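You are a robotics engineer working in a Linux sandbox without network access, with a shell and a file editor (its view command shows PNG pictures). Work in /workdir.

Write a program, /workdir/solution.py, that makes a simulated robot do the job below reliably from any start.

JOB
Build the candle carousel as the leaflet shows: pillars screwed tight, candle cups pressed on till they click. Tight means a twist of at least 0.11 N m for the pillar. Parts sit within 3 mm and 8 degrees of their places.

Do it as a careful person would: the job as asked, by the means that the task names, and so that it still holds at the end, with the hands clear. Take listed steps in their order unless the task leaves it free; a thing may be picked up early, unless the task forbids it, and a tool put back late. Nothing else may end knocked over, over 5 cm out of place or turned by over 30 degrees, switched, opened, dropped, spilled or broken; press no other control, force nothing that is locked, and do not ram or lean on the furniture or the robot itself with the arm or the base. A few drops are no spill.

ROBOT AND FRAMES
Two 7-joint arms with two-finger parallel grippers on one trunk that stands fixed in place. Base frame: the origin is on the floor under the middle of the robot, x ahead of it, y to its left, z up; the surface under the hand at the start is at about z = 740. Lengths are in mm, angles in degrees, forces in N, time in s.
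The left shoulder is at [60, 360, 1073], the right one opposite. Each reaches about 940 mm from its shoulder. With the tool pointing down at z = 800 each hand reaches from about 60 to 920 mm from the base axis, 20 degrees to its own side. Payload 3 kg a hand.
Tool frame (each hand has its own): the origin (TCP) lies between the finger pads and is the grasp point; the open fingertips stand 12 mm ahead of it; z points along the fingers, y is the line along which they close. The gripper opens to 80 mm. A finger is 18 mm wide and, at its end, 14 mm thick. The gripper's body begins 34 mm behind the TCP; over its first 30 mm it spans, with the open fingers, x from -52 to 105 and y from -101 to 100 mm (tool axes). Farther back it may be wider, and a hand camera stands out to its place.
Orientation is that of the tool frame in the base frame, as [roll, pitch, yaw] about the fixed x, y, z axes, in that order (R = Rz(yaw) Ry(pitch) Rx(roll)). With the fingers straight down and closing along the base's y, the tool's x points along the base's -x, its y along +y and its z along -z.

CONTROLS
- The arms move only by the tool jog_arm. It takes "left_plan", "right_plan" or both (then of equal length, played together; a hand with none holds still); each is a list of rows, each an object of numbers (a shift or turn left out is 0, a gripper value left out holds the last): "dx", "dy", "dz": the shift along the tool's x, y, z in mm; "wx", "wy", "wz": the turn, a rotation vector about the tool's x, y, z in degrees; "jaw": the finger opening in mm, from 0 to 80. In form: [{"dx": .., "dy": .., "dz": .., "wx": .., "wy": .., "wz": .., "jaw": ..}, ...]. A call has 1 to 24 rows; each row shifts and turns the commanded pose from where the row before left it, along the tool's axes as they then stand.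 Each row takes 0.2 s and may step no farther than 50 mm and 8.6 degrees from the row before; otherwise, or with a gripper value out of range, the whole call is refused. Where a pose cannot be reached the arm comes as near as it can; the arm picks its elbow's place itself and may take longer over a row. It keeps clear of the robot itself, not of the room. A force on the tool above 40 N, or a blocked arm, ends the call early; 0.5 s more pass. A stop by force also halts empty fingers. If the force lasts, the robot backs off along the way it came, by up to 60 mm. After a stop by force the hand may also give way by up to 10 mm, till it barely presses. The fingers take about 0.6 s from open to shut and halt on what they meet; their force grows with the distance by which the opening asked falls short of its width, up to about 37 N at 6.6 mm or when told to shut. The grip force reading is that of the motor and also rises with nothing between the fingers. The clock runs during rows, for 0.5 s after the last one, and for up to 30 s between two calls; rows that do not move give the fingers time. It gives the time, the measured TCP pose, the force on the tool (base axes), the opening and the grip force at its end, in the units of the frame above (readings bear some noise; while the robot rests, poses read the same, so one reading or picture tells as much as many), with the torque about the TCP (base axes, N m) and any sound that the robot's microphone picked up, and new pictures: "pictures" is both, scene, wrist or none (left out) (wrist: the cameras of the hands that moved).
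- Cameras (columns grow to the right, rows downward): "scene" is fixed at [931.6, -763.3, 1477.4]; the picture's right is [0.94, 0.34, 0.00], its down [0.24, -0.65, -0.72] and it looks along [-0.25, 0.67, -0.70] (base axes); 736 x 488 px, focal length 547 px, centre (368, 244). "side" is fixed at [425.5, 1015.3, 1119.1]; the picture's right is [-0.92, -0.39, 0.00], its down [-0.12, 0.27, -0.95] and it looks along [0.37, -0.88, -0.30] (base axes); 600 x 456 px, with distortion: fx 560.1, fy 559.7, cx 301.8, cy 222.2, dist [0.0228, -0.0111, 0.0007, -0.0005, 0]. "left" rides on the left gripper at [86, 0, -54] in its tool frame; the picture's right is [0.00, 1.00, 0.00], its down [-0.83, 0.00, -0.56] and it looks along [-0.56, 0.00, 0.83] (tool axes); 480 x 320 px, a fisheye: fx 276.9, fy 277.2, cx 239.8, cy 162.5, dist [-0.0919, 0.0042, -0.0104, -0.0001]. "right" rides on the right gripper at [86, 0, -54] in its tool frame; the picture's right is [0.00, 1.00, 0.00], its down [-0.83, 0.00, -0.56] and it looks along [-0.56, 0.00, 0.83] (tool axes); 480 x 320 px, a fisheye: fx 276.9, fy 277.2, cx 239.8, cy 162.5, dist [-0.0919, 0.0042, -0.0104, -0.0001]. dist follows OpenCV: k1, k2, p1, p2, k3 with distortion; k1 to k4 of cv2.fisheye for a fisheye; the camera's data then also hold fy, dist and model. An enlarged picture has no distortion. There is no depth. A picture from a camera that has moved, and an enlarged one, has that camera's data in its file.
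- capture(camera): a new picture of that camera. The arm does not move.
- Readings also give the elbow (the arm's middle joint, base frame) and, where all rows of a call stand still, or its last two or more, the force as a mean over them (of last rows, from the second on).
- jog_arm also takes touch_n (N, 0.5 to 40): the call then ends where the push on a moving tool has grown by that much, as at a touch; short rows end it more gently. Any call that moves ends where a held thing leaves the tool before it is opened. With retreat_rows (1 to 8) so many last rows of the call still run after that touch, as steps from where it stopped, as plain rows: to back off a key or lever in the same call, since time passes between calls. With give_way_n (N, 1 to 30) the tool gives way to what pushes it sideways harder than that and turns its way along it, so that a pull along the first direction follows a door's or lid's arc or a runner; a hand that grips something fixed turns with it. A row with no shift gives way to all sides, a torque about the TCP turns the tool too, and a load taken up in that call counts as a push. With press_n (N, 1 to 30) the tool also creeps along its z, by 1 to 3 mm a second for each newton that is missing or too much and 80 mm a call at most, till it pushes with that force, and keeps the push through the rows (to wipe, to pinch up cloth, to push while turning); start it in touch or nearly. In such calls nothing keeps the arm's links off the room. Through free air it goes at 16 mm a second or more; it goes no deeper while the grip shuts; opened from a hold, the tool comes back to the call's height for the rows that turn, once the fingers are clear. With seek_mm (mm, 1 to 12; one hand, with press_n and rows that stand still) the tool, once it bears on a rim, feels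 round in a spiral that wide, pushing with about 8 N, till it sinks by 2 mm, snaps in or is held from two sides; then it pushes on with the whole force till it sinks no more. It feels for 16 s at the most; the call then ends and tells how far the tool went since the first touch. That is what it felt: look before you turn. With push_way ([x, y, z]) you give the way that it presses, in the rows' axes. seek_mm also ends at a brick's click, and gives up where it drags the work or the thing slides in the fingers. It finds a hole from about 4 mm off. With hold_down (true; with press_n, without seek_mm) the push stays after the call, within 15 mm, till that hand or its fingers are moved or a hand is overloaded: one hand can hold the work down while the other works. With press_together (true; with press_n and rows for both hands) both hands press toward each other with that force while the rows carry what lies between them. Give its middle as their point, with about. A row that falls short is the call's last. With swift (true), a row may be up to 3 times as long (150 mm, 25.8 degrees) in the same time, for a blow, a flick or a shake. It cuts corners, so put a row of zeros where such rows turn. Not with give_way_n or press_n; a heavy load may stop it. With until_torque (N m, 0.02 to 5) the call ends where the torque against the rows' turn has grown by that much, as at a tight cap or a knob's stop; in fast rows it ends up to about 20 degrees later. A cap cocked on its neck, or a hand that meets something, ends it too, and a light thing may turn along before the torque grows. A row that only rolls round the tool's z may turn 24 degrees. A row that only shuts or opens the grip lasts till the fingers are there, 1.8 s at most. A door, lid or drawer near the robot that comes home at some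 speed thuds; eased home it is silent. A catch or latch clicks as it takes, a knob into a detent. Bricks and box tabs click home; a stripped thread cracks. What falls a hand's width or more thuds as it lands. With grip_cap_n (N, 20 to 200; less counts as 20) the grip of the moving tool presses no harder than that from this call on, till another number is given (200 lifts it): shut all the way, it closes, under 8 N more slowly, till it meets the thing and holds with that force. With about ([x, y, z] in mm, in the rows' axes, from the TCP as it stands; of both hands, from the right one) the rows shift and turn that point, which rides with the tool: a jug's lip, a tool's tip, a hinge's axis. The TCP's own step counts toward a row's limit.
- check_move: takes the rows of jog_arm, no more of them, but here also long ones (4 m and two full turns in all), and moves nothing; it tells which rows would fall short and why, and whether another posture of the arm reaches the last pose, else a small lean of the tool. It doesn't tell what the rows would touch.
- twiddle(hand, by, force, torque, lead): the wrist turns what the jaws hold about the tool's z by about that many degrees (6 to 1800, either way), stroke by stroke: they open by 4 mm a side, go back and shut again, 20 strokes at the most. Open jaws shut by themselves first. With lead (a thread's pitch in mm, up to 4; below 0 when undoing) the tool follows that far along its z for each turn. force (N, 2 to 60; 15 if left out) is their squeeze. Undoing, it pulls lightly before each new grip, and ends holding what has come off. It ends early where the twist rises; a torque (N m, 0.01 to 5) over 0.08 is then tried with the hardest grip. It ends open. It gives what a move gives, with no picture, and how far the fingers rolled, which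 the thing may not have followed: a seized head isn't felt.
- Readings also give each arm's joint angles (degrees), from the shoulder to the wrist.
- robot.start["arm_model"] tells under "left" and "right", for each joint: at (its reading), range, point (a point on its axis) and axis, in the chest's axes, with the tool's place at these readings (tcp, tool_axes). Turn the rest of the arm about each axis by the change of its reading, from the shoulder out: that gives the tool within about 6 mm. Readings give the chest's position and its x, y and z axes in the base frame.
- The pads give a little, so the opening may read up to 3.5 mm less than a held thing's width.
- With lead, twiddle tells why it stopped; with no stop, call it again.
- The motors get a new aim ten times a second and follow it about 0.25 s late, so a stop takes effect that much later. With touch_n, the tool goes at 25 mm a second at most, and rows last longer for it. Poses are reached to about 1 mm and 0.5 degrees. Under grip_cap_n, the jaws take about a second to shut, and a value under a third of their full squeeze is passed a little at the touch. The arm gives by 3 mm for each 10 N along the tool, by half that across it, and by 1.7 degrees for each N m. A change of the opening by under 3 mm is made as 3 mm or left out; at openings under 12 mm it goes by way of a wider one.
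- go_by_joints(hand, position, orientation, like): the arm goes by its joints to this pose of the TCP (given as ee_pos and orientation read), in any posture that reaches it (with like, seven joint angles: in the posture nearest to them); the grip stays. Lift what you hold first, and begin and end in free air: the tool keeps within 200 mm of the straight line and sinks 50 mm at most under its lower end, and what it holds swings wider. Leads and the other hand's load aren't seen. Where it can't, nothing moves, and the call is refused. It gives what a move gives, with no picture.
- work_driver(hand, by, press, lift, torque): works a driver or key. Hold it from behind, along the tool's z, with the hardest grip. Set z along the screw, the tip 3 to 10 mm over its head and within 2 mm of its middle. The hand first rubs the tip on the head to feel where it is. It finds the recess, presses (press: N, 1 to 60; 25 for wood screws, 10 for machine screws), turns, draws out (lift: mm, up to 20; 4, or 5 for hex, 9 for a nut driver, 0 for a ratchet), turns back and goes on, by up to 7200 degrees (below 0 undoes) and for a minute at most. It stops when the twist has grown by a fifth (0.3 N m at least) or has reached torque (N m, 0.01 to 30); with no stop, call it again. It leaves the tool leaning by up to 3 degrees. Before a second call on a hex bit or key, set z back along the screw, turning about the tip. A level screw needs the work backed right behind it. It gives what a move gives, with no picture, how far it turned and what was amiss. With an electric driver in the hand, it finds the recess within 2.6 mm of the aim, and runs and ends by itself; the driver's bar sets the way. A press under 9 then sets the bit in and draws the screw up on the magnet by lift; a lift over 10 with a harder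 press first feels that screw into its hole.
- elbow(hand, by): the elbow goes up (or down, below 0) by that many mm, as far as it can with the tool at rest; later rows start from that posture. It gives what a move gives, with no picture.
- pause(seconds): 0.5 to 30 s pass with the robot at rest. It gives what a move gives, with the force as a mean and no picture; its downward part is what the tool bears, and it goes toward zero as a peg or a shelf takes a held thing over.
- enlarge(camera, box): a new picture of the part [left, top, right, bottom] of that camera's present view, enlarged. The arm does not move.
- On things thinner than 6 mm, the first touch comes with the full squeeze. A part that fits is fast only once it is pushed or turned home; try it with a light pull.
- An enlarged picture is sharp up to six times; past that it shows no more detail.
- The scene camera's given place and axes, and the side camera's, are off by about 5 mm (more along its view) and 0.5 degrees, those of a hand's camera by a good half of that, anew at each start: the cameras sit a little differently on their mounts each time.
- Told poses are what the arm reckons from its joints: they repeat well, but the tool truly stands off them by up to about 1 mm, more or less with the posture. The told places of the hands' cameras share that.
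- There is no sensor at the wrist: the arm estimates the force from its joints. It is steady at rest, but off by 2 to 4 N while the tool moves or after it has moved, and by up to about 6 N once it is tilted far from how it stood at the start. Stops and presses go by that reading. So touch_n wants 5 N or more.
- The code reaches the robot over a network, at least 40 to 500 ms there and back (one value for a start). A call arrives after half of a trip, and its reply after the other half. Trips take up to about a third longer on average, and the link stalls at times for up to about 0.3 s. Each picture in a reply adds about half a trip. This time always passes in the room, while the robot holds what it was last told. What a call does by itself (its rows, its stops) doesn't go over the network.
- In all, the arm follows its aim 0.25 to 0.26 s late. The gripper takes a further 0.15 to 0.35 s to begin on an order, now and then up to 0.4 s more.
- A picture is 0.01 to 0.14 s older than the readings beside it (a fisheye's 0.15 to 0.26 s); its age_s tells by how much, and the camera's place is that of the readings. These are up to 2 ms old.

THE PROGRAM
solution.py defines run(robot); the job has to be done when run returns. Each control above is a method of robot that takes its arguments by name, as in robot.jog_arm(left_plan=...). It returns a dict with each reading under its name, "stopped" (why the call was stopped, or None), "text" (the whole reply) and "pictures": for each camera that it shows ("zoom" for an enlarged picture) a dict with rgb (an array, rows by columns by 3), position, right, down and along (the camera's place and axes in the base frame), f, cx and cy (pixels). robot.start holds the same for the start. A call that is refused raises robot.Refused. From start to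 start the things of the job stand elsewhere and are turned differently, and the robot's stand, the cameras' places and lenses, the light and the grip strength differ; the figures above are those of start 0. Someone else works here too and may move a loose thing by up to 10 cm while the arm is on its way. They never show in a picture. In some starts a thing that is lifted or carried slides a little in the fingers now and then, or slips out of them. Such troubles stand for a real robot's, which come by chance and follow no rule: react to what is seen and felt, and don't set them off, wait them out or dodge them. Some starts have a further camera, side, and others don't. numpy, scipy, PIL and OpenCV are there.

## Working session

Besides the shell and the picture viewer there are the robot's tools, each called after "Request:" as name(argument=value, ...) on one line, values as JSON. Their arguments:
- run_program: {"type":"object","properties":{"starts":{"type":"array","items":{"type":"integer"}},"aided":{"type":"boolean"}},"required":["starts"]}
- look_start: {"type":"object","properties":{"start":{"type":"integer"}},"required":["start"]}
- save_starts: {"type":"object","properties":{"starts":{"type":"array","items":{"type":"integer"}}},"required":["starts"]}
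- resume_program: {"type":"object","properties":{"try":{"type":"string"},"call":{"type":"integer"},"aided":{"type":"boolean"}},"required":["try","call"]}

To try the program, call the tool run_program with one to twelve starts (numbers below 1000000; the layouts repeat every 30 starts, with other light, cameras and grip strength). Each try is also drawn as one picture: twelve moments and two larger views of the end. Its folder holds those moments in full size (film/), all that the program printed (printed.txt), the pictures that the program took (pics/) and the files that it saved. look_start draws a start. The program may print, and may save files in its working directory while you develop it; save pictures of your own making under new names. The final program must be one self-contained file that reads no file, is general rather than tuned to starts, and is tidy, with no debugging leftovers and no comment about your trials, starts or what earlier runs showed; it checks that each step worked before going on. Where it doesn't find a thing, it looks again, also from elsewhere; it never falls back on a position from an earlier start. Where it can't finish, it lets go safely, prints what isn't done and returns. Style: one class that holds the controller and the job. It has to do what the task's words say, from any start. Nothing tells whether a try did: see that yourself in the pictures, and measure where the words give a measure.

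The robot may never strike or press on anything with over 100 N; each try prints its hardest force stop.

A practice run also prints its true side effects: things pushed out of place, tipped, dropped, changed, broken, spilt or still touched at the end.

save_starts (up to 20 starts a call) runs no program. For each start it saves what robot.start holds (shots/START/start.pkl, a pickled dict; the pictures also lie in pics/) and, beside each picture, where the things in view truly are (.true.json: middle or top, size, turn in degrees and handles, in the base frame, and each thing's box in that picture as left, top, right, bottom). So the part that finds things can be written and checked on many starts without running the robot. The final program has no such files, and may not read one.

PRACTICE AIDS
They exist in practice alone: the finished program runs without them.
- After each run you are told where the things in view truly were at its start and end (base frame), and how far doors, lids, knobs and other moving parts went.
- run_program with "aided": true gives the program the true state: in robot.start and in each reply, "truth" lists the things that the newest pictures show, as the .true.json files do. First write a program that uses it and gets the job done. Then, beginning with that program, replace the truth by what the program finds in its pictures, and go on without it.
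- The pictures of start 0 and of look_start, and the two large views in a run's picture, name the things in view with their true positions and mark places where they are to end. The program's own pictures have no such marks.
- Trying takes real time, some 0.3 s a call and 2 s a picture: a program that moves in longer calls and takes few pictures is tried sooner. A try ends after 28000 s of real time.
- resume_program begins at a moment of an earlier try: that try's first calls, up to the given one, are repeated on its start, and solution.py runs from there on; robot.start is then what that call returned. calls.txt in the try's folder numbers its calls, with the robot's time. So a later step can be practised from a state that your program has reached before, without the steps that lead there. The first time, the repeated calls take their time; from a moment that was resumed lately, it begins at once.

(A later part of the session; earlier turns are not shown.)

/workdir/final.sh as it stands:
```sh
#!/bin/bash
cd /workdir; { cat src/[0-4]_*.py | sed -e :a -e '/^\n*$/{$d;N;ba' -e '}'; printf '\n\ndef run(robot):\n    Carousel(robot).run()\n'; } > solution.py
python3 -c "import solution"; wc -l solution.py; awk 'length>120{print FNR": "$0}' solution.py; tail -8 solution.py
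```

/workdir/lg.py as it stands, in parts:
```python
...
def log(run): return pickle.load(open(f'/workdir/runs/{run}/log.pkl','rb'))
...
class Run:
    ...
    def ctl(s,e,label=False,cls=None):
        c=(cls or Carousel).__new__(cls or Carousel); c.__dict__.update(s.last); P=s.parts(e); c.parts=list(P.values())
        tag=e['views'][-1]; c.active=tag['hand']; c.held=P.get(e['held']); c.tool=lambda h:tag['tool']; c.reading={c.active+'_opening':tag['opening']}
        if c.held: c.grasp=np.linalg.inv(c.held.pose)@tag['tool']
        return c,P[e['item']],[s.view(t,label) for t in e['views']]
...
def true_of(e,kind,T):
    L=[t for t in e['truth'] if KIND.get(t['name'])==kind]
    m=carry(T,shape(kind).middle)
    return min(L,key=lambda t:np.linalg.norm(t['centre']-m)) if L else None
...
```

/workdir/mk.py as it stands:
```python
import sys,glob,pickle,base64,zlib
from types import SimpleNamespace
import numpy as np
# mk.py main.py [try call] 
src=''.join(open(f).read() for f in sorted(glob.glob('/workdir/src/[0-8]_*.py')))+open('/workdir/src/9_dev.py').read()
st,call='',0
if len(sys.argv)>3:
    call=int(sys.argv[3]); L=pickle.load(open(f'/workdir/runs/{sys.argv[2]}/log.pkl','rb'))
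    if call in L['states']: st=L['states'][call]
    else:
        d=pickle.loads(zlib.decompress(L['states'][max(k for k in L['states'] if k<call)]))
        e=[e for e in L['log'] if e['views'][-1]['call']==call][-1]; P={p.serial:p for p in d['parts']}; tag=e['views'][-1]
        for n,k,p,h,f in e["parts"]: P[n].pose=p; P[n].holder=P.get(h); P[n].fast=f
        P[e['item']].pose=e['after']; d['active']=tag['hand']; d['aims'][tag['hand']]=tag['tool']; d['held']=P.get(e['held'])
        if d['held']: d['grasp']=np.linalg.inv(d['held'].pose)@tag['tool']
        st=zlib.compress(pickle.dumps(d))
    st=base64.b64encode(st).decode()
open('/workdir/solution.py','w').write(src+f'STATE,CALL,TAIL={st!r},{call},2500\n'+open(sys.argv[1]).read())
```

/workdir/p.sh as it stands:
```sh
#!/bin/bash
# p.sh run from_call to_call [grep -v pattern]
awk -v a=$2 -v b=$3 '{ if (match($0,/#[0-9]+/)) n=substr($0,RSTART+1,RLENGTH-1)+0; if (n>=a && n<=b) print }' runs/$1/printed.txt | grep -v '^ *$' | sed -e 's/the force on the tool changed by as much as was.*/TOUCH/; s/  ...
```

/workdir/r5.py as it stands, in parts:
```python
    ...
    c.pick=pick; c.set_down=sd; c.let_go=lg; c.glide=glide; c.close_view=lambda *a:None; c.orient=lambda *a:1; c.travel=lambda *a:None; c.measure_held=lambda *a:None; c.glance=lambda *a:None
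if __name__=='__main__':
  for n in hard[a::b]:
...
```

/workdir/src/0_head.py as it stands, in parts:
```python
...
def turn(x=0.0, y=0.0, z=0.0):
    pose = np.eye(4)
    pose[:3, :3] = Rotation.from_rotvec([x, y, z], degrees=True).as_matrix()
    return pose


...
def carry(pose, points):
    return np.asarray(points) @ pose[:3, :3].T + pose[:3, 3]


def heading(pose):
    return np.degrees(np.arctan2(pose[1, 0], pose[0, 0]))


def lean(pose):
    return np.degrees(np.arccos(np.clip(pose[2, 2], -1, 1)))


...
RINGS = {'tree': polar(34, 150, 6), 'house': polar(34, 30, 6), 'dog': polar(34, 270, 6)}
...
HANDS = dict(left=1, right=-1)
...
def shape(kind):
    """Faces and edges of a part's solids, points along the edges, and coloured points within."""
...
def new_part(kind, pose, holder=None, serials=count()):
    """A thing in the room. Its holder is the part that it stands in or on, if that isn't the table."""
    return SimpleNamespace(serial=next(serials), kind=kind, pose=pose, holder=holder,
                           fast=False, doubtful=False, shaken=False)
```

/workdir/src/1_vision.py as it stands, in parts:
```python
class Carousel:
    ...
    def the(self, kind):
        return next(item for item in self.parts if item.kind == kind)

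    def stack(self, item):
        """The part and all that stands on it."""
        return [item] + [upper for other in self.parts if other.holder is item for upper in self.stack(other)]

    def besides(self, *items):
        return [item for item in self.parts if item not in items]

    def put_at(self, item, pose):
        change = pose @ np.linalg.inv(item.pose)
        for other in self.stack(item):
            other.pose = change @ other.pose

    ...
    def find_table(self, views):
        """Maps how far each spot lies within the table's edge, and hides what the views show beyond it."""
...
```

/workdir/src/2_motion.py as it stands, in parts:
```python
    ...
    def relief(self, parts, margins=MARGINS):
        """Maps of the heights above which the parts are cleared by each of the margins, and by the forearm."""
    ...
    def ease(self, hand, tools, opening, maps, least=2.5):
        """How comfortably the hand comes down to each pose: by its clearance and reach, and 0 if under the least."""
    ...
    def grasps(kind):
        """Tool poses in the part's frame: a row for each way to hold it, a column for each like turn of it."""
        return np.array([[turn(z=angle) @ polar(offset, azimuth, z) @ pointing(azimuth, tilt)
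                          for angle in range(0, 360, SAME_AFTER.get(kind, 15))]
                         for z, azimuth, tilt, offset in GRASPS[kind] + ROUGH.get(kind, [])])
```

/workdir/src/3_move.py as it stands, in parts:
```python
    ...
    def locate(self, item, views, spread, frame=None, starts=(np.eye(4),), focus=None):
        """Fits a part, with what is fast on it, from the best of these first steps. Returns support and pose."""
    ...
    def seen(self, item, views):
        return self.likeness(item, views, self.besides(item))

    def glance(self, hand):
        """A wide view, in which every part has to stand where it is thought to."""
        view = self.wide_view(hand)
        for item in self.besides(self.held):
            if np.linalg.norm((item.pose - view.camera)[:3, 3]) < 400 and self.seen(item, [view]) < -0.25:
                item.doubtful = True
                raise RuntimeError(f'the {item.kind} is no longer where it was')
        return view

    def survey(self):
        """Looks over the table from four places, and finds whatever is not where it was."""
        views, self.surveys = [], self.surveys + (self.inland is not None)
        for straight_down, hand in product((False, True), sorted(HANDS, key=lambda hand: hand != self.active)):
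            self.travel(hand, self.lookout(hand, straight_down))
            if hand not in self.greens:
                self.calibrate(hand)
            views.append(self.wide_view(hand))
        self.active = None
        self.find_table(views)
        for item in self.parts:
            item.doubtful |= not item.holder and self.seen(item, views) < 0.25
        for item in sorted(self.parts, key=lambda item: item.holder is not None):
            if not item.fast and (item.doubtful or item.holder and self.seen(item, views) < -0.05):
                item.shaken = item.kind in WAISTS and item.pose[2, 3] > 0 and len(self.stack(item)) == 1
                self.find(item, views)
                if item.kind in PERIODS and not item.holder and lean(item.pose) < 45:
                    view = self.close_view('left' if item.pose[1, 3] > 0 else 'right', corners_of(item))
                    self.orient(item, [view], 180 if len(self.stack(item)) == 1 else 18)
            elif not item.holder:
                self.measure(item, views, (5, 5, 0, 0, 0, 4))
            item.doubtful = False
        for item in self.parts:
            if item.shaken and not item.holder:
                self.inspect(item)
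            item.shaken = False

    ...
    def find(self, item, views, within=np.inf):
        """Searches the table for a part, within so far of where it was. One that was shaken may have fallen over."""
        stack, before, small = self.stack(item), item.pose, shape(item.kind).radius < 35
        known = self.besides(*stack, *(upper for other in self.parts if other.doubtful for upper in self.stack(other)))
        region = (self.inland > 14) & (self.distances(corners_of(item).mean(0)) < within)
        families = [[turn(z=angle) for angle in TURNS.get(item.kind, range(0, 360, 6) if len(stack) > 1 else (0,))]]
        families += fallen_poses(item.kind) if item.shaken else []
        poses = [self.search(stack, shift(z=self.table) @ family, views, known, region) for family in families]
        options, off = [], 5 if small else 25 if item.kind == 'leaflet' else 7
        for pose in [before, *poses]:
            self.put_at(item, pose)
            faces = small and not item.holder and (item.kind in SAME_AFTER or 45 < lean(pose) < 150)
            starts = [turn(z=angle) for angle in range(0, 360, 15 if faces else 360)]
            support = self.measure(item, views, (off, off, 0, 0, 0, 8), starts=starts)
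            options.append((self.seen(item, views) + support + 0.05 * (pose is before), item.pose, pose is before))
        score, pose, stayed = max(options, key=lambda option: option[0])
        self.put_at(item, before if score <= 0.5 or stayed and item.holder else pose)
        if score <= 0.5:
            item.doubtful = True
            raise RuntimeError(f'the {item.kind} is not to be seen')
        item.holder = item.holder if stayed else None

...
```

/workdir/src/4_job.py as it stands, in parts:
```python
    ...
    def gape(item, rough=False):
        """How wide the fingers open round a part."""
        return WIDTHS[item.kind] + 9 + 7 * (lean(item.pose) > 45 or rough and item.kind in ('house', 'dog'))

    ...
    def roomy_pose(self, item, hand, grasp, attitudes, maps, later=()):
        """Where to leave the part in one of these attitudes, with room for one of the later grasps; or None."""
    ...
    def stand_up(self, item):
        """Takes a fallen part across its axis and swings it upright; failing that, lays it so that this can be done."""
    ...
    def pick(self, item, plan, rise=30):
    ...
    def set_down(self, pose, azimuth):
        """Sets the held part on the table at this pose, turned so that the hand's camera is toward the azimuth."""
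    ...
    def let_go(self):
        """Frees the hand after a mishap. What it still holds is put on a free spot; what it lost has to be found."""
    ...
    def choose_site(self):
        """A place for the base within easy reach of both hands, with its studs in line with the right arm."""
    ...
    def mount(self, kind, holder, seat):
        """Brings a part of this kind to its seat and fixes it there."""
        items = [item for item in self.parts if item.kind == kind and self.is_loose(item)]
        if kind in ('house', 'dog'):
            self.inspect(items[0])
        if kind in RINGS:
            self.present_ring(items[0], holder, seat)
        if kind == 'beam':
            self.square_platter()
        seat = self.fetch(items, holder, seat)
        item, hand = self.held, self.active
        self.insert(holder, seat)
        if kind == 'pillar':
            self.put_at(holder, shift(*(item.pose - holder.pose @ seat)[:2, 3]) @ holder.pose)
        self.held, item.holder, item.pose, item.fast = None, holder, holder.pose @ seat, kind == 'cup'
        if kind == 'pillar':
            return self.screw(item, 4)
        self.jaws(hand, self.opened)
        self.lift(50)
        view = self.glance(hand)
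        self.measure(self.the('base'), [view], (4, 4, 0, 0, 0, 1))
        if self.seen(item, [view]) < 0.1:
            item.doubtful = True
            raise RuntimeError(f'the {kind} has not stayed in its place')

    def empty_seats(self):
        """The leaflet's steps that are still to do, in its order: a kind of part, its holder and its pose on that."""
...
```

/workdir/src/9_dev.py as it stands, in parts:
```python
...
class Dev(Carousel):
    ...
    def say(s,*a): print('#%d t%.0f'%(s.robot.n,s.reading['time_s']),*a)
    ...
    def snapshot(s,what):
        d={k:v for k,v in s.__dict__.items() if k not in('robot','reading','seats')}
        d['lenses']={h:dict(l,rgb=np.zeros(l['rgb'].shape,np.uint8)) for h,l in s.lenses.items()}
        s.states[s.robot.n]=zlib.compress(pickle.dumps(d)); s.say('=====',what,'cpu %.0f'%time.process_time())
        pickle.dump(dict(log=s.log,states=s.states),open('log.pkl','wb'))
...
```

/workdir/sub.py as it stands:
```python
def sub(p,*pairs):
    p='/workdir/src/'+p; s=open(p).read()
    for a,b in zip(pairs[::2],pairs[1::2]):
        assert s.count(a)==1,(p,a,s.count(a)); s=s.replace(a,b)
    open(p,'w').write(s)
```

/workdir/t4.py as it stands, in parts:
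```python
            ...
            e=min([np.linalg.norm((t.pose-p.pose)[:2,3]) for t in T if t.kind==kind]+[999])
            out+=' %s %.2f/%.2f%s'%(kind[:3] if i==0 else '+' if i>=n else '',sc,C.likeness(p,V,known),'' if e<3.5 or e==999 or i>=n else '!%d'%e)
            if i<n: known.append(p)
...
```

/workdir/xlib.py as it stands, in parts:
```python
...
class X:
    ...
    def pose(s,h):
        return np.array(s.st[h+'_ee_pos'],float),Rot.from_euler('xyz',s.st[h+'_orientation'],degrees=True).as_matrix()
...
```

```bash
cd /workdir && cat dev.py | head -20; ls runs | tr '\n' ' '; nproc; cat > q2.py <<'E'
from lg import *
from multiprocessing import Pool
def do(name):
    try: R=Run(name)
    except Exception as x: return []
    out=[]
    for e in R.L:
        if len(e['views'])==4 and R.kind(e)=='base' and not e['views'][0]['zoom']:
            try: c,b,views=R.ctl(e,True)
            except Exception as x: continue
            if len(c.stack(b))<4: continue
            c.put_at(b,e['after']); c.find_table(views)
            for it in c.stack(b)[1:]:
                if not it.fast:
                    t=true_of(e,it.kind,it.pose); d=np.linalg.norm(t['centre']-carry(it.pose,shape(it.kind).middle)) if t else -1
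                    out.append((name,e['views'][-1]['call'],it.kind,'here' if d<8 else 'GONE' if d>0 else '?',round(c.seen(it,views),2)))
            for kind,h,seat in c.empty_seats():
                it=new_part(kind,h.pose@seat)
                out.append((name,e['views'][-1]['call'],kind,'empty',round(c.seen(it,views),2)))
    return out
if __name__=='__main__':
    names=[r for r in sorted(os.listdir('runs')) if int(r[:3])>=21 and os.path.exists(f'runs/{r}/log.pkl')]
    res=sum(Pool(4).map(do,names),[]); pickle.dump(res,open('q2.pkl','wb'))
    for kind in ('platter','tree','house','dog','candle','beam','fan'):
        for w in ('here','empty','GONE','?'):
            v=sorted(r[4] for r in res if r[2]==kind and r[3]==w)
            if v: print(kind,w,len(v),[float(x) for x in (v if len(v)<14 else v[:6]+[v[len(v)//2]]+v[-6:])])
E
timeout 550 python3 q2.py
```

```text
import pickle,glob,numpy as np,cv2,time
exec(''.join(open(f).read() for f in sorted(glob.glob('/workdir/src/[0-8]_*.py'))))
part=new_part
from rect import tile,save
C=Carousel.__new__(Carousel)
KS=(30,31,32,34,37,42,44,49,51,54,55,56)
def load(k): return pickle.load(open(f'/workdir/runs/012_start{k}/data.pkl','rb'))
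def T44(pR):
    T=np.eye(4);T[:3,3]=pR[0];T[:3,:3]=pR[1];return T
def draw(view,parts,screens=(),sc=1,gamma=.7,crop=False):
    im=(255*(view.rgb/255.)**gamma).astype(np.uint8); im=cv2.resize(im,None,fx=sc,fy=sc,interpolation=cv2.INTER_CUBIC)
    P,n=C.outline(view,parts,screens); uv=(C.project(view,P)+.5)*sc-.5
    for u,v in uv: im[int(round(v)),int(round(u))]=(0,255,255)
    if crop and len(uv):
        a=np.maximum(uv.min(0)-15,0).astype(int);b=(uv.max(0)+15).astype(int); im=im[a[1]:b[1],a[0]:b[0]]
    return im
KIND={'carousel base':'base','carousel platter':'platter','dog figure':'dog','doghouse figure':'house','fir tree figure':'tree','crossbeam':'beam','fan wheel':'fan','red candle':'candle','pillar':'pillar','candle cup':'cup'}
def tpart(t):
    p=shift(t['centre'][0],t['centre'][1],t['foot_top_z'][0])@turn(z=t['yaw']); k=KIND[t['name']]
    return part(k,p@shift(-2) if k=='dog' else p)
003_start3 004_start3 005_start3 006_start3 007_start25 008_start3 009_start3 010_start3 010_start33 010_start63 011_start3 012_start30 012_start31 012_start32 012_start34 012_start37 012_start42 012_start44 012_start49 012_start51 012_start54 012_start55 012_start56 013_start60 013_start61 013_start62 013_start64 014_start60 014_start77 015_start60 015_start61 015_start63 015_start77 016_start60 016_start61 016_start63 016_start77 017_start61 018_start101 018_start110 018_start112 018_start114 018_start90 018_start99 019_start110 020_start101 021_start120 021_start121 021_start123 021_start125 021_start127 021_start131 021_start132 021_start135 021_start137 021_start140 021_start143 021_start146 022_start152 022_start154 022_start156 022_start158 023_start159 023_start160 023_start163 023_start164 023_start166 023_start168 023_start169 023_start171 023_start172 023_start174 023_start175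 023_start177 024_start164 025_start164 026_start120 026_start137 026_start146 026_start160 027_start180 027_start185 027_start186 027_start187 027_start191 027_start195 027_start199 027_start200 027_start201 027_start204 027_start208 027_start209 028_start187 029_start211 029_start212 029_start213 029_start214 029_start218 029_start219 029_start220 029_start222 029_start223 029_start224 029_start226 029_start227 030_start212 030_start214 031_start212 032_start186 033_start186 034_start208 035_start186 2
```

```bash
cd /workdir && sed -i 's/except Exception as x: continue/except Exception as x: print(name,repr(x)); continue/; s/except Exception as x: return \[\]/except Exception as x: print(name,repr(x)); return []/; s/Pool(4)/Pool(2)/' q2.py && timeout 550 python3 q2.py 2>&1 | sort | uniq | tail -40
```

```text
(no output)
```

```bash
cd /workdir && ls -la q2.pkl; timeout 200 python3 - <<'E'
import time
from q2 import *
t=time.time(); print(do('035_start186'),time.time()-t)
E
```

```text
[('035_start186', 484, 'platter', 'here', np.float64(0.81)), ('035_start186', 484, 'tree', 'here', np.float64(0.67)), ('035_start186', 484, 'house', 'GONE', np.float64(0.34)), ('035_start186', 484, 'dog', 'GONE', np.float64(0.18)), ('035_start186', 484, 'cup', 'empty', np.float64(-0.31)), ('035_start186', 484, 'cup', 'empty', np.float64(-0.32)), ('035_start186', 484, 'cup', 'empty', np.float64(-0.35)), ('035_start186', 484, 'cup', 'empty', np.float64(-0.34)), ('035_start186', 484, 'beam', 'empty', np.float64(-0.72)), ('035_start186', 484, 'fan', 'empty', np.float64(-0.77)), ('035_start186', 568, 'platter', 'here', np.float64(0.84)), ('035_start186', 568, 'tree', 'here', np.float64(0.7)), ('035_start186', 568, 'house', 'GONE', np.float64(0.5)), ('035_start186', 568, 'dog', 'GONE', np.float64(0.05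)), ('035_start186', 568, 'cup', 'empty', np.float64(-0.31)), ('035_start186', 568, 'cup', 'empty', np.float64(-0.33)), ('035_start186', 568, 'candle', 'empty', np.float64(-0.2)), ('035_start186', 568, 'candle', 'empty', np.float64(-0.3)), ('035_start186', 568, 'beam', 'empty', np.float64(-0.41)), ('035_start186', 568, 'fan', 'empty', np.float64(-0.62)), ('035_start186', 599, 'platter', 'here', np.float64(0.85)), ('035_start186', 599, 'tree', 'here', np.float64(0.7)), ('035_start186', 599, 'house', 'GONE', np.float64(0.48)), ('035_start186', 599, 'dog', 'empty', np.float64(0.21)), ('035_start186', 599, 'cup', 'empty', np.float64(-0.28)), ('035_start186', 599, 'cup', 'empty', np.float64(-0.27)), ('035_start186', 599, 'candle', 'empty', np.float64(-0.16)), ('035_start186', 599, 'candle', 'empty', np.float64(-0.32)), ('035_start186', 599, 'beam', 'empty', np.float64(-0.69)), ('035_start186', 599, 'fan', 'empty', np.float64(-0.37)), ('035_start186', 636, 'platter', 'here', np.float64(0.83)), ('035_start186', 636, 'tree', 'here', np.float64(0.66)), ('035_start186', 636, 'house', 'GONE', np.float64(0.33)), ('035_start186', 636, 'dog', 'empty', np.float64(0.16)), ('035_start186', 636, 'cup', 'empty', np.float64(-0.34)), ('035_start186', 636, 'cup', 'empty', np.float64(-0.34)), ('035_start186', 636, 'candle', 'empty', np.float64(-0.01)), ('035_start186', 636, 'candle', 'empty', np.float64(-0.17)), ('035_start186', 636, 'beam', 'empty', np.float64(-0.72)), ('035_start186', 636, 'fan', 'empty', np.float64(-0.73)), ('035_start186', 677, 'platter', 'here', np.float64(0.84)), ('035_start186', 677, 'tree', 'here', np.float64(0.71)), ('035_start186', 677, 'house', 'GONE', np.float64(0.49)), ('035_start186', 677, 'dog', 'empty', np.float64(0.05)), ('035_start186', 677, 'cup', 'empty', np.float64(-0.35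)), ('035_start186', 677, 'cup', 'empty', np.float64(-0.33)), ('035_start186', 677, 'candle', 'empty', np.float64(-0.2)), ('035_start186', 677, 'candle', 'empty', np.float64(-0.29)), ('035_start186', 677, 'beam', 'empty', np.float64(-0.44)), ('035_start186', 677, 'fan', 'empty', np.float64(-0.61)), ('035_start186', 710, 'platter', 'here', np.float64(0.83)), ('035_start186', 710, 'tree', 'here', np.float64(0.66)), ('035_start186', 710, 'house', 'GONE', np.float64(0.5)), ('035_start186', 710, 'dog', 'empty', np.float64(0.23)), ('035_start186', 710, 'cup', 'empty', np.float64(-0.31)), ('035_start186', 710, 'cup', 'empty', np.float64(-0.26)), ('035_start186', 710, 'candle', 'empty', np.float64(-0.13)), ('035_start186', 710, 'candle', 'empty', np.float64(-0.29)), ('035_start186', 710, 'beam', 'empty', np.float64(-0.71)), ('035_start186', 710, 'fan', 'empty', np.float64(-0.4)), ('035_start186', 761, 'platter', 'here', np.float64(0.82)), ('035_start186', 761, 'tree', 'here', np.float64(0.61)), ('035_start186', 761, 'house', 'GONE', np.float64(0.34)), ('035_start186', 761, 'dog', 'empty', np.float64(0.2)), ('035_start186', 761, 'cup', 'empty', np.float64(-0.35)), ('035_start186', 761, 'cup', 'empty', np.float64(-0.34)), ('035_start186', 761, 'candle', 'empty', np.float64(-0.05)), ('035_start186', 761, 'candle', 'empty', np.float64(-0.17)), ('035_start186', 761, 'beam', 'empty', np.float64(-0.72)), ('035_start186', 761, 'fan', 'empty', np.float64(-0.73)), ('035_start186', 789, 'platter', 'here', np.float64(0.87)), ('035_start186', 789, 'tree', 'here', np.float64(0.69)), ('035_start186', 789, 'house', 'empty', np.float64(0.49)), ('035_start186', 789, 'dog', 'empty', np.float64(0.05)), ('035_start186', 789, 'cup', 'empty', np.float64(-0.33)), ('035_start186', 789, 'cup', 'empty', np.float64(-0.33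)), ('035_start186', 789, 'candle', 'empty', np.float64(-0.2)), ('035_start186', 789, 'candle', 'empty', np.float64(-0.29)), ('035_start186', 789, 'beam', 'empty', np.float64(-0.41)), ('035_start186', 789, 'fan', 'empty', np.float64(-0.62))] 37.134628772735596ls: cannot access 'q2.pkl': No such file or directory
```

```bash
cd /workdir && cat > q3.py <<'E'
from lg import *
def do(name):
    R=Run(name)
    E=[e for e in R.L if len(e['views'])==4 and R.kind(e)=='base' and not e['views'][0]['zoom']]
    for e in E[-1:]+E[-3:-2]:
        c,b,views=R.ctl(e,True); out=[]
        if len(c.stack(b))<4: continue
        c.put_at(b,e['after']); c.find_table(views)
        for it in c.stack(b)[1:]:
            if it.kind in RINGS: out.append('%s %.2f q%.2f'%(it.kind,c.seen(it,views),c.locate(it,views,(2,2,0,0,0,5))[0]))
        for kind,h,seat in c.empty_seats():
            if kind in RINGS:
                it=new_part(kind,h.pose@seat); out.append('EMPTY %s %.2f q%.2f'%(kind,c.seen(it,views),c.locate(it,views,(2,2,0,0,0,5))[0]))
        print(name,e['views'][-1]['call'],out,flush=True)
for name in sys.argv[1:]:
    try: do(name)
    except Exception as x: print(name,repr(x))
E
export OMP_NUM_THREADS=1 OPENBLAS_NUM_THREADS=1; (timeout 200 python3 q3.py 035_start186 $(cd runs; ls -d 027_*) > q3a.txt & timeout 200 python3 q3.py $(cd runs; ls -d 023_* 030_*) > q3b.txt; wait); cat q3a.txt q3b.txt
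```

```text
035_start186 789 ['tree 0.69 q0.35', 'EMPTY house 0.49 q0.08', 'EMPTY dog 0.05 q0.09']
035_start186 710 ['tree 0.66 q0.28', 'house 0.50 q0.08', 'EMPTY dog 0.23 q0.10']
027_start180 542 ['tree 0.57 q0.22', 'house 0.63 q0.24', 'dog 0.77 q0.24']
027_start185 624 ['tree 0.65 q0.26', 'house 0.68 q0.30', 'dog 0.82 q0.20']
027_start185 247 ['tree 0.75 q0.32', 'EMPTY house 0.48 q0.09', 'EMPTY dog -0.10 q0.05']
027_start186 517 ['tree 0.73 q0.37', 'house 0.60 q0.39', 'dog 0.78 q0.31']
027_start191 559 ['tree 0.65 q0.39', 'house 0.62 q0.37', 'dog 0.79 q0.31']
027_start195 689 ['tree 0.71 q0.26', 'house 0.62 q0.35', 'dog 0.80 q0.25']
027_start199 596 ['tree 0.65 q0.28', 'house 0.69 q0.31', 'dog 0.76 q0.27']
027_start200 619 ['tree 0.60 q0.23', 'house 0.60 q0.26', 'dog 0.76 q0.28']
027_start201 588 ['tree 0.73 q0.30', 'house 0.76 q0.30', 'dog 0.70 q0.27']
027_start204 580 ['tree 0.69 q0.34', 'house 0.64 q0.34', 'dog 0.79 q0.20']
027_start208 600 ['tree 0.54 q0.25', 'house 0.50 q0.26', 'dog 0.79 q0.23']
027_start209 622 ['tree 0.53 q0.25', 'house 0.51 q0.31', 'dog 0.76 q0.24']
023_start159 625 ['tree 0.73 q0.32', 'house 0.70 q0.35', 'dog 0.81 q0.26']
023_start160 511 ['tree 0.51 q0.22', 'house 0.56 q0.23', 'dog 0.78 q0.26']
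023_start163 509 ['tree 0.47 q0.29', 'house 0.74 q0.31', 'dog 0.80 q0.24']
023_start164 482 ['tree 0.70 q0.29', 'house 0.69 q0.30', 'dog 0.77 q0.23']
023_start164 442 ['tree 0.77 q0.28', 'house 0.68 q0.29', 'dog 0.78 q0.23']
023_start166 537 ['tree 0.69 q0.26', 'house 0.70 q0.31', 'dog 0.76 q0.22']
023_start168 595 ['tree 0.65 q0.27', 'house 0.59 q0.30', 'dog 0.77 q0.25']
023_start169 590 ['tree 0.72 q0.39', 'house 0.71 q0.37', 'dog 0.75 q0.28']
023_start169 163 ['EMPTY tree -0.26 q0.07', 'EMPTY house 0.49 q0.10', 'EMPTY dog 0.01 q0.08']
023_start171 477 ['tree 0.59 q0.18', 'house 0.72 q0.23', 'dog 0.74 q0.21']
023_start171 453 ['tree 0.66 q0.19', 'house 0.75 q0.25', 'dog 0.78 q0.22']
023_start172 555 ['tree 0.67 q0.17', 'house 0.68 q0.25', 'dog 0.76 q0.20']
023_start174 563 ['tree 0.59 q0.21', 'house 0.74 q0.22', 'dog 0.73 q0.16']
023_start175 642 ['tree 0.65 q0.26', 'house 0.61 q0.29', 'dog 0.73 q0.21']
023_start177 589 ['tree 0.61 q0.21', 'house 0.66 q0.24', 'dog 0.78 q0.20']
030_start212 448 ['tree 0.64 q0.28', 'house 0.72 q0.30', 'dog 0.79 q0.25']
030_start212 424 ['tree 0.70 q0.23', 'house 0.72 q0.28', 'dog 0.79 q0.25']
030_start214 569 ['tree 0.62 q0.25', 'house 0.76 q0.36', 'dog 0.75 q0.17']
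```

```bash
cd /workdir && python3 - <<'E'
from sub import sub
sub('3_move.py',"""            if not item.fast and (item.doubtful or item.holder and self.seen(item, views) < -0.05):
""","""            if not item.fast and (item.doubtful or item.holder and not self.stays(item, views)):
""","""    def glance(self, hand):""","""    def stays(self, item, views):
        \"\"\"Whether a part is still on its holder. The figures are too like the carousel in colour: their edges tell.\"\"\"
        if item.kind in RINGS:
            return self.locate(item, views, (2, 2, 0, 0, 0, 5))[0] > 0.115
        return self.seen(item, views) > -0.05

    def glance(self, hand):""","""        for pose in [before, *poses]:
""","""        for pose in poses if item.holder and not self.stays(item, views) else [before, *poses]:
""")
E
sed -n '/def survey/,/def inspect/p' src/3_move.py; cat v8.py | head -40
```

```text
    def survey(self):
        """Looks over the table from four places, and finds whatever is not where it was."""
        views, self.surveys = [], self.surveys + (self.inland is not None)
        for straight_down, hand in product((False, True), sorted(HANDS, key=lambda hand: hand != self.active)):
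            self.travel(hand, self.lookout(hand, straight_down))
            if hand not in self.greens:
                self.calibrate(hand)
            views.append(self.wide_view(hand))
        self.active = None
        self.find_table(views)
        for item in self.parts:
            item.doubtful |= not item.holder and self.seen(item, views) < 0.25
        for item in sorted(self.parts, key=lambda item: item.holder is not None):
            if not item.fast and (item.doubtful or item.holder and not self.stays(item, views)):
                item.shaken = item.kind in WAISTS and item.pose[2, 3] > 0 and len(self.stack(item)) == 1
                self.find(item, views)
                if item.kind in PERIODS and not item.holder and lean(item.pose) < 45:
                    view = self.close_view('left' if item.pose[1, 3] > 0 else 'right', corners_of(item))
                    self.orient(item, [view], 180 if len(self.stack(item)) == 1 else 18)
            elif not item.holder:
                self.measure(item, views, (5, 5, 0, 0, 0, 4))
            item.doubtful = False
        for item in self.parts:
            if item.shaken and not item.holder:
                self.inspect(item)
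            item.shaken = False

    @staticmethod
    def distances(point):
        """How far each spot of the table's map is from a point."""
        rows, columns = np.indices((EXTENT[1] // 2, EXTENT[0] // 2)) * 2 * CELL
        return np.hypot(CORNER[0] + rows - point[0], CORNER[1] + columns - point[1])

    def find(self, item, views, within=np.inf):
        """Searches the table for a part, within so far of where it was. One that was shaken may have fallen over."""
        stack, before, small = self.stack(item), item.pose, shape(item.kind).radius < 35
        known = self.besides(*stack, *(upper for other in self.parts if other.doubtful for upper in self.stack(other)))
        region = (self.inland > 14) & (self.distances(corners_of(item).mean(0)) < within)
        families = [[turn(z=angle) for angle in TURNS.get(item.kind, range(0, 360, 6) if len(stack) > 1 else (0,))]]
        families += fallen_poses(item.kind) if item.shaken else []
        poses = [self.search(stack, shift(z=self.table) @ family, views, known, region) for family in families]
        options, off = [], 5 if small else 25 if item.kind == 'leaflet' else 7
        for pose in poses if item.holder and not self.stays(item, views) else [before, *poses]:
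            self.put_at(item, pose)
            faces = small and not item.holder and (item.kind in SAME_AFTER or 45 < lean(pose) < 150)
            starts = [turn(z=angle) for angle in range(0, 360, 15 if faces else 360)]
            support = self.measure(item, views, (off, off, 0, 0, 0, 8), starts=starts)
            options.append((self.seen(item, views) + support + 0.05 * (pose is before), item.pose, pose is before))
        score, pose, stayed = max(options, key=lambda option: option[0])
        self.put_at(item, before if score <= 0.5 or stayed and item.holder else pose)
        if score <= 0.5:
            item.doubtful = True
            raise RuntimeError(f'the {item.kind} is not to be seen')
        item.holder = item.holder if stayed else None

    def inspect(self, item):
from lg import *
import time,sys,pickle
for run in sys.argv[1:]:
  L=pickle.load(open(f'runs/{run}/log.pkl','rb'))
  seen=set()
  for call in L['states']:
    c=state(run,call)
    for item in [p for p in c.parts if lean(p.pose)>45 and p.pose[2,3]<800]:
        key=(item.kind,*(item.pose[:2,3]/30).round())
        if key in seen: continue
        seen.add(key); print(run,call,item.kind,fmt(item.pose))
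        def pick(item,plan,*a): t=item.pose@plan.grasp; c.g=plan.grasp; c.i=item; print('  pick',item.kind,plan.hand,'az %.0f tilt %.0f z %.1f'%(heading(t),np.degrees(np.arcsin(t[2,0])),t[2,3]))
        def sd(pose,az): t=pose@c.g; print('     down',fmt(pose),'az %.0f tilt %.0f'%(heading(t),np.degrees(np.arcsin(t[2,0])))); c.put_at(c.i,pose); c.i.holder=None
        c.pick=pick; c.set_down=sd; c.close_view=lambda *a:None; c.orient=lambda *a:1
        for k in range(4):
            t=time.time()
            try: c.stand_up(item)
            except RuntimeError as e: print('  !!',e); break
            if lean(item.pose)<45: break
        print('   %.1fs'%(time.time()-t))
```

```bash
cd /workdir && cat > q4.py <<'E'
from lg import *
def do(name):
    R=Run(name)
    E=[e for e in R.L if len(e['views'])==4 and R.kind(e)=='base' and not e['views'][0]['zoom']]
    N=[e for e in R.L if R.kind(e)=='base' and tuple(e['spread'])==(4,4,0,0,0,1)][1:4]
    for e in E[-1:]+N:
        c,b,views=R.ctl(e,False); out=[]
        if len(c.stack(b))<4: continue
        c.put_at(b,e['after']); P=c.the('platter').pose
        f=lambda it:'%.2f/%.2f'%(c.locate(it,views,(2,2,0,0,0,5))[0],c.locate(it,views,(2,2,0,0,0,20),P)[0])
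        for it in c.stack(b)[1:]:
            if it.kind in RINGS: out.append('%s %s'%(it.kind[0],f(it)))
        for kind,h,seat in c.empty_seats():
            if kind in RINGS:
                it=new_part(kind,h.pose@seat); out.append('EMPTY %s %s'%(kind[0],f(it)))
        print(name[4:],e['views'][-1]['call'],'near' if len(views)==1 else 'FAR ',' | '.join(out),flush=True)
for name in sys.argv[1:]:
    try: do(name)
    except Exception as x: print(name,repr(x))
E
export OMP_NUM_THREADS=1 OPENBLAS_NUM_THREADS=1; (timeout 200 python3 q4.py 035_start186 $(cd runs; ls -d 027_* | head -7) > q3a.txt & timeout 200 python3 q4.py $(cd runs; ls -d 023_* | tail -7) > q3b.txt; wait); cat q3a.txt q3b.txt
```

```text
start186 789 FAR  t 0.35/0.34 | EMPTY h 0.08/0.10 | EMPTY d 0.09/0.09
start186 542 near t 0.64/0.66 | h 0.19/0.17 | d 0.07/0.12
start180 542 FAR  t 0.22/0.20 | h 0.24/0.23 | d 0.24/0.25
start180 185 near t 0.49/0.50 | EMPTY h 0.06/0.08 | EMPTY d 0.05/0.08
start180 241 near t 0.47/0.46 | h 0.46/0.46 | EMPTY d 0.03/0.04
start180 296 near t 0.53/0.54 | h 0.41/0.42 | d 0.37/0.38
start185 624 FAR  t 0.26/0.27 | h 0.30/0.30 | d 0.20/0.20
start185 183 near t 0.54/0.53 | EMPTY h 0.05/0.08 | EMPTY d 0.08/0.05
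start185 296 near t 0.62/0.63 | h 0.38/0.39 | EMPTY d 0.05/0.05
start185 351 near t 0.59/0.60 | h 0.38/0.38 | d 0.42/0.42
start186 517 FAR  t 0.37/0.36 | h 0.39/0.39 | d 0.31/0.31
start186 167 near t 0.46/0.47 | EMPTY h 0.03/0.09 | EMPTY d 0.04/0.03
start186 215 near t 0.72/0.75 | h 0.45/0.45 | EMPTY d 0.03/0.08
start186 277 near t 0.60/0.61 | h 0.39/0.39 | d 0.39/0.39
start191 559 FAR  t 0.39/0.40 | h 0.37/0.37 | d 0.31/0.31
start191 204 near t 0.52/0.51 | EMPTY h 0.06/0.08 | EMPTY d 0.11/0.15
start191 265 near t 0.53/0.55 | h 0.43/0.43 | EMPTY d 0.06/0.10
start191 307 near t 0.51/0.51 | h 0.25/0.28 | d 0.41/0.42
start195 689 FAR  t 0.26/0.27 | h 0.35/0.35 | d 0.25/0.25
start195 195 near t 0.41/0.41 | EMPTY h 0.03/0.06 | EMPTY d 0.04/0.04
start195 279 near t 0.33/0.35 | h 0.46/0.45 | EMPTY d 0.05/0.11
start195 335 near t 0.41/0.40 | h 0.33/0.32 | d 0.34/0.34
start199 596 FAR  t 0.28/0.27 | h 0.31/0.31 | d 0.27/0.27
start199 208 near t 0.52/0.49 | EMPTY h 0.08/0.13 | EMPTY d 0.03/0.06
start199 255 near t 0.68/0.71 | h 0.40/0.39 | EMPTY d 0.08/0.10
start199 360 near t 0.62/0.61 | h 0.46/0.45 | d 0.41/0.41
start168 595 FAR  t 0.27/0.28 | h 0.30/0.30 | d 0.25/0.24
start168 196 near t 0.51/0.53 | EMPTY h 0.04/0.06 | EMPTY d 0.06/0.06
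start168 272 near t 0.56/0.57 | h 0.42/0.42 | EMPTY d 0.07/0.11
start168 326 near t 0.59/0.59 | h 0.38/0.40 | d 0.35/0.35
start169 590 FAR  t 0.39/0.39 | h 0.37/0.36 | d 0.28/0.27
start169 249 near t 0.44/0.44 | EMPTY h 0.11/0.17 | EMPTY d 0.06/0.04
start169 292 near t 0.52/0.50 | h 0.41/0.39 | EMPTY d 0.06/0.08
start169 358 near t 0.50/0.50 | h 0.50/0.48 | d 0.39/0.39
start171 477 FAR  t 0.18/0.18 | h 0.23/0.23 | d 0.21/0.21
start171 175 near t 0.50/0.50 | EMPTY h 0.05/0.07 | EMPTY d 0.02/0.03
start171 244 near t 0.50/0.55 | h 0.44/0.45 | EMPTY d 0.03/0.02
start171 305 near t 0.54/0.55 | h 0.34/0.34 | d 0.36/0.36
start172 555 FAR  t 0.17/0.14 | h 0.25/0.25 | d 0.20/0.21
start172 208 near t 0.43/0.43 | EMPTY h 0.06/0.21 | EMPTY d 0.03/0.04
start172 255 near t 0.55/0.55 | h 0.36/0.39 | EMPTY d 0.03/0.09
start172 321 near t 0.46/0.47 | h 0.35/0.34 | d 0.36/0.35
start174 563 FAR  t 0.21/0.22 | h 0.22/0.19 | d 0.16/0.16
start174 191 near t 0.49/0.50 | EMPTY h 0.04/0.08 | EMPTY d 0.04/0.03
start174 244 near t 0.65/0.65 | h 0.39/0.39 | EMPTY d 0.07/0.08
start174 302 near t 0.43/0.42 | h 0.40/0.41 | d 0.34/0.35
start175 642 FAR  t 0.26/0.26 | h 0.29/0.29 | d 0.21/0.22
start175 252 near t 0.39/0.39 | EMPTY h 0.08/0.12 | EMPTY d 0.04/0.05
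start175 314 near t 0.17/0.24 | h 0.43/0.37 | EMPTY d 0.07/0.12
start175 361 near t 0.38/0.38 | h 0.36/0.38 | d 0.30/0.31
start177 589 FAR  t 0.21/0.21 | h 0.24/0.23 | d 0.20/0.20
start177 221 near t 0.45/0.46 | EMPTY h 0.09/0.10 | EMPTY d 0.04/0.08
start177 270 near t 0.39/0.38 | h 0.48/0.49 | EMPTY d 0.13/0.14
start177 325 near t 0.59/0.60 | h 0.39/0.39 | d 0.39/0.38
```

```bash
cd /workdir && python3 - <<'E'
from sub import sub
sub('3_move.py',"""            return self.locate(item, views, (2, 2, 0, 0, 0, 5))[0] > 0.115
""","""            return self.locate(item, views, (2, 2, 0, 0, 0, 20), item.holder.pose)[0] > 0.115
""")
sub('4_job.py',"""        if self.seen(item, [view]) < 0.1:
            item.doubtful = True
            raise RuntimeError(f'the {kind} has not stayed in its place')""","""        if self.seen(item, [view]) < 0.1 or not self.stays(item, [view]):
            item.doubtful = True
            raise RuntimeError(f'the {kind} has not stayed in its place')""")
E
cat > m_cup67.py <<'E'
def main(c):
    c.survey(); c.site=c.choose_site()
    def recover():
        for _ in range(5):
            c.snapshot('work')
            try:
                c.survey(); fallen=[i for i in c.parts if lean(i.pose)>45]
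                c.say('TRUE',[(t['name'][-9:],t['centre'],t['tilt']) for t in c.robot.truth if t['tilt']>5])
                if not fallen: break
                c.stand_up(fallen[0])
            except RuntimeError as e: c.say('!!!!!',e); c.let_go()
    for slant in (64,):
        c.snapshot('cup67'); maps=c.relief(c.parts); done=False
        for item in [i for i in c.parts if i.kind=='cup'][:3]:
            m=c.relief(c.besides(item)); G=c.grasps('cup')[[3,2]].reshape(-1,4,4)
            E=np.array([c.ease(h,item.pose@G,c.gape(item),m) for h in HANDS])
            for h,w in sorted(np.argwhere(E),key=lambda i:-E[tuple(i)])[:8]:
                plan=SimpleNamespace(hand=list(HANDS)[h],grasp=G[w],rough=False)
                tool=item.pose@G[w]; F=turn(z=heading(tool))
                att=F@turn(y=-slant)@np.linalg.inv(F)@item.pose
                pose=c.roomy_pose(item,plan.hand,plan.grasp,[att],m)
                if pose is not None:
                    c.pick(item,plan); c.set_down(pose,heading(pose@plan.grasp)); item.doubtful=True; done=True; break
            if done: break
        c.say('laid',done); recover()
    for kind in ('candle','fan'):
        c.snapshot('letgo'+kind)
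        plan,item=max([(c.plan(i,i.pose),i) for i in c.parts if i.kind==kind],key=lambda o:o[0].score)
        if plan.score>0:
            c.pick(item,plan); c.let_go()
    recover()
E
python3 mk.py m_cup67.py && python3 -c "import solution"
```

```text
(no output)
```

Request:
run_program(starts=[3], aided=true)

```text
start 3: the program ran to its end; ended at 674 s after 201 calls; force stops 0; side effects: none; picture: runs/036_start3/film.png
truly, at the start (base frame, mm): carousel base middle [737.0, 87.0, 761.0], turned -88.0 degrees; carousel platter middle [652.0, 346.0, 825.0], turned 18.0 degrees; dog figure middle [668.0, -257.0, 763.0], turned -21.0 degrees; doghouse figure middle [912.0, -233.0, 762.0], turned -167.0 degrees; fir tree figure middle [678.0, -186.0, 766.0], turned 17.0 degrees; crossbeam middle [651.0, 572.0, 746.0], turned 96.0 degrees; fan wheel middle [849.0, 314.0, 765.0], turned -82.0 degrees; red candle middle [795.0, -111.0, 786.0], turned -89.0 degrees; red candle middle [796.0, -153.0, 786.0], turned -89.0 degrees; red candle middle [796.0, -195.0, 786.0], turned -89.0 degrees; red candle middle [797.0, -237.0, 786.0], turned -89.0 degrees; pillar middle [798.0, -285.0, 819.0], turned 1.0 degrees; pillar middle [799.0, -335.0, 819.0], turned 1.0 degrees; candle cup middle [594.0, -77.0, 754.0], turned 11.0 degrees; candle cup middle [585.0, 185.0, 754.0], turned -167.0 degrees; candle cup middle [676.0, -97.0, 754.0], turned -66.0 degrees
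truly, at the end (base frame, mm): carousel base middle [737.0, 87.0, 761.0], turned -88.0 degrees; carousel platter middle [652.0, 346.0, 825.0], turned 18.0 degrees; dog figure middle [668.0, -257.0, 763.0], turned -21.0 degrees; doghouse figure middle [912.0, -233.0, 762.0], turned -167.0 degrees; fir tree figure middle [678.0, -186.0, 766.0], turned 17.0 degrees; crossbeam middle [651.0, 572.0, 746.0], turned 96.0 degrees; fan wheel middle [766.0, 450.0, 765.0], turned -67.0 degrees; red candle middle [795.0, -111.0, 786.0], turned -89.0 degrees; red candle middle [704.0, -440.0, 778.0], turned -119.0 degrees; red candle middle [796.0, -195.0, 786.0], turned -89.0 degrees; red candle middle [797.0, -237.0, 786.0], turned -89.0 degrees; pillar middle [798.0, -285.0, 819.0], turned 1.0 degrees; pillar middle [799.0, -335.0, 819.0], turned 1.0 degrees; candle cup middle [594.0, -77.0, 754.0], turned 11.0 degrees; candle cup middle [585.0, 185.0, 754.0], turned -167.0 degrees; candle cup middle [618.0, -358.0, 754.0], turned 166.0 degrees
```

```bash
cd /workdir && W=170 ./p.sh 036_start3 18 260 ' fit \|glide' | head -70
```

```text
#18 t32 FOUND fan (849.0 314.2 740.0 | 8.3 l0.0) seen 0.83 err -0.0 0.2 0.0 yaw 0.3
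#19 t32 FOUND rack (795.9 -223.2 740.0 | -89.2 l0.0) seen 0.79 
#19 t32 FOUND beam (651.5 570.8 740.0 | 95.5 l0.0) seen 0.84 err 0.5 -1.2 0.0 yaw -0.5
#19 t32 FOUND cup (860.8 -192.0 740.0 | -0.0 l0.0) seen 0.90 
#19 t32 FOUND cup (676.1 -97.2 740.0 | 0.4 l0.0) seen 0.82 err 0.1 -0.2 0.0
#19 t32 FOUND cup (594.2 -76.6 740.0 | 0.3 l0.0) seen 0.76 err 0.2 0.4 0.0
#19 t32 FOUND cup (584.8 184.2 740.0 | -0.1 l0.0) seen 0.84 err -0.2 -0.8 0.0
#19 t32 FOUND tree (677.4 -186.0 740.0 | -0.4 l0.0) seen 0.76 err -0.6 0.0 0.0
#19 t32 FOUND house (910.9 -233.6 740.0 | -165.3 l0.0) seen 0.73 err -1.1 -0.6 -0.5 yaw 1.7
#20 t32 FOUND dog (665.0 -256.6 740.0 | -19.6 l0.0) seen 0.76 err -1.1 -0.3 0.5 yaw 1.4
#21 t32 ===== cup67 cpu 32
#21 t32 PICK cup left score 0.0 az 105 tilt -20 (676.1 -97.2 740.0 | 0.4 l0.0)
#30 t81 HELD cup (677.3 -100.4 769.2 | 0.4 l0.0) d [ 1.1 -2.8 0.3] err 0.3 -1.4 0.2
#30 t81 opening 20.9 32.3 joints [33.2, 54.1, 3.0, 81.6, 20.6, 30.6, -56.4]
#32 t86 HELD cup (573.1 271.6 774.0 | 23.1 l63.9) d [ 0.3 -0.3 -0.2] err 0.3 -1.3 -0.9
#34 t92 touch -0.6 off [ 0.4 -0.2] [ 0.7 -0.3] az 121
#34 t92 release cup (573.4 271.6 749.9 | 23.6 l64.0)
#36 t96 laid True
#36 t96 ===== work cpu 36
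#47 t128 FOUND cup (574.9 268.6 749.9 | 26.6 l64.0) seen 0.78 err 0.8 -1.9 1.1
#51 t159 FOUND cup (575.0 270.0 749.9 | 16.0 l64.0) seen 0.80 err -1.2 -1.6 1.1
#54 t172 FOUND cup (573.4 268.8 750.2 | -56.6 l67.0) seen 0.79 err -0.5 -1.9 0.6
#55 t172 TRUE [('andle cup', [581.0, 260.0, 755.0], 73)]
#55 t172 PICK cup left score 0.0 az 125 tilt 44 (572.4 269.4 751.6 | -36.5 l73.1)
 #64 left {} [584.4, 255.0, 787.4] F [-2.5, 0.3, 0.1] Mz -0.05 w 0.0 row 6: the held thing left the tool; the commanded pose is now the measured one ['stopped in row 6 (l
#64 t211 !!!!! the left hand was stopped on its way: stopped in row 6: the held thing left the tool; the commanded pose is now the measured one
#67 t215 ===== work cpu 79
#77 t246 FOUND cup (579.1 262.4 757.5 | 119.8 l105.0) seen 0.72 err 0.8 -1.3 -0.1
#81 t276 FOUND cup (577.0 262.4 757.5 | 122.7 l105.0) seen 0.80 err -0.7 -1.0 -0.1
#84 t288 FOUND cup (577.2 262.1 757.5 | 123.2 l105.0) seen 0.87 err -0.4 -1.2 -0.1
#85 t288 TRUE [('andle cup', [585.0, 252.0, 754.0], 104)]
#85 t288 PICK cup right score 0.0 az -56 tilt -20 (576.8 262.4 757.4 | 125.9 l104.1)
#92 t318 HELD cup (575.2 261.8 786.7 | 126.5 l104.1) d [-1.6 0.1 -0.4] err -1.2 -1.4 -0.7
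#92 t318 opening 28.4 32.2 joints [32.6, 74.5, 27.7, 48.0, -8.4, 57.2, -79.4]
#95 t325 HELD cup (612.4 -336.6 782.2 | 93.0 l104.0) d [ 0.5 -0.2 -0.1] err -0.4 -0.2 -0.2
 #97 right {'touch_n': 6} [613.4, -350.9, 756.8] F [0.8, -0.1, 1.3] Mz 0.07 w 28.4 row 8: TOUCH
#97 t332 touch -0.4 off [0.5 0.8] [0.9 0.1] az -90
#97 t332 release cup (612.8 -337.3 757.4 | 92.6 l104.1)
#99 t335 ===== work cpu 126
#109 t367 FOUND cup (613.5 -336.9 757.4 | 93.3 l104.1) seen 0.89 err -0.2 0.5 -0.0
#114 t396 FOUND cup (612.8 -338.1 757.4 | 92.7 l104.1) seen 0.77 err -1.1 -0.6 -0.0
#117 t408 FOUND cup (613.1 -338.0 757.4 | 92.4 l104.1) seen 0.79 err -0.8 -0.5 -0.0
#118 t408 TRUE [('andle cup', [614.0, -351.0, 754.0], 104)]
#118 t408 PICK cup right score 0.0 az -90 tilt -31 (613.1 -337.2 758.3 | 89.7 l107.2)
#125 t439 HELD cup (612.5 -336.7 788.3 | 90.0 l107.2) d [-0.4 2. -0.7] err -0.5 0.9 0.2
#125 t439 opening 28.4 31.6 joints [-31.6, 35.4, 26.1, 121.2, 28.3, 35.0, -123.9]
#128 t447 HELD cup (618.9 -357.9 767.8 | 134.2 l18.0) d [ 0.7 -0.9 -1. ] err 0.8 0.1 -0.9
 #130 right {'touch_n': 6} [615.6, -355.4, 763.0] F [0.7, -1.1, 1.6] Mz 0.2 w 28.4 row 9: TOUCH
#130 t454 touch -1.4 off [ 0.8 -0.9] [-0.7 0.3] az 135
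#130 t454 release cup (617.4 -356.7 743.4 | 134.5 l18.0)
#132 t457 ===== work cpu 173
#143 t489 FOUND cup (617.7 -357.8 740.0 | -0.0 l0.0) seen 0.78 err -0.3 0.2 0.0
#147 t515 FOUND cup (616.8 -357.8 740.0 | 0.2 l0.0) seen 0.69 err -1.2 0.2 -0.0
#150 t525 FOUND cup (617.0 -357.9 740.0 | 0.3 l0.0) seen 0.79 err -1.0 0.1 0.0
#151 t525 TRUE
#151 t525 ===== letgocandle cpu 205
#151 t525 PICK candle right score 19.4 az -119 tilt 0 (794.9 -153.2 748.0 | -89.1 l0.0)
#158 t548 HELD candle (794.9 -151.3 776.2 | -89.1 l0.6) d [ 0.7 2.2 -1. ] err -0.5 1.9 2.7
#158 t548 opening 12.2 32.1 joints [16.3, 56.0, -0.7, 67.3, 0.6, 56.6, -45.6]
#159 t548 HELD candle (794.9 -151.3 776.1 | -89.1 l0.6) d [ 0. -0. -0.] err -0.4 1.9 2.6
#161 t556 HELD candle (706.1 -437.2 764.9 | -119.6 l0.1) d [ 0.6 -0.1 -0.1] err 1.2 1.8 2.4
#163 t562 touch -1.1 off [1.1 0.8] [ 0.2 -0.1] az -149
#163 t562 release candle (705.2 -438.1 740.0 | -120.0 l0.0)
#165 t565 ===== letgofan cpu 210
#165 t565 PICK fan left score 18.6 az 128 tilt 0 (848.9 314.2 740.0 | 8.4 l0.0)
#175 t590 HELD fan (848.3 313.5 769.0 | 7.9 l0.0) d [-1. -0.8 -0.8] err 0.3 0.5 -1.0 yaw -0.1
#175 t590 opening 15.1 32.3 joints [-3.5, 67.3, 13.5, 50.6, -13.8, 63.5, -44.0]
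#176 t590 HELD fan (848.2 313.5 768.9 | 7.9 l0.0) d [-0. -0. -0.1] err 0.2 0.5 -1.1 yaw -0.1
#178 t599 HELD fan (763.9 448.6 764.4 | 22.6 l0.3) d [ 0.3 -0.1 0.1] err -0.1 -0.3 -0.6 yaw -0.4
#180 t607 touch -0.7 off [-1.1 -1.4] [1. 0.4] az 143
```

```bash
cd /workdir && ./final.sh && cp -r src src_bak7 && python3 -m pyflakes solution.py 2>/dev/null
```

```text
1614 solution.py
                self.park(hand)
        undone = [f'place a {kind}' for kind, _, _ in self.empty_seats()]
        undone += ['tighten a pillar'] * len(self.slack_pillars())
        print('The carousel is built.' if done else f'Not done: {", ".join(undone) or "the last check"}.')


def run(robot):
    Carousel(robot).run()
```

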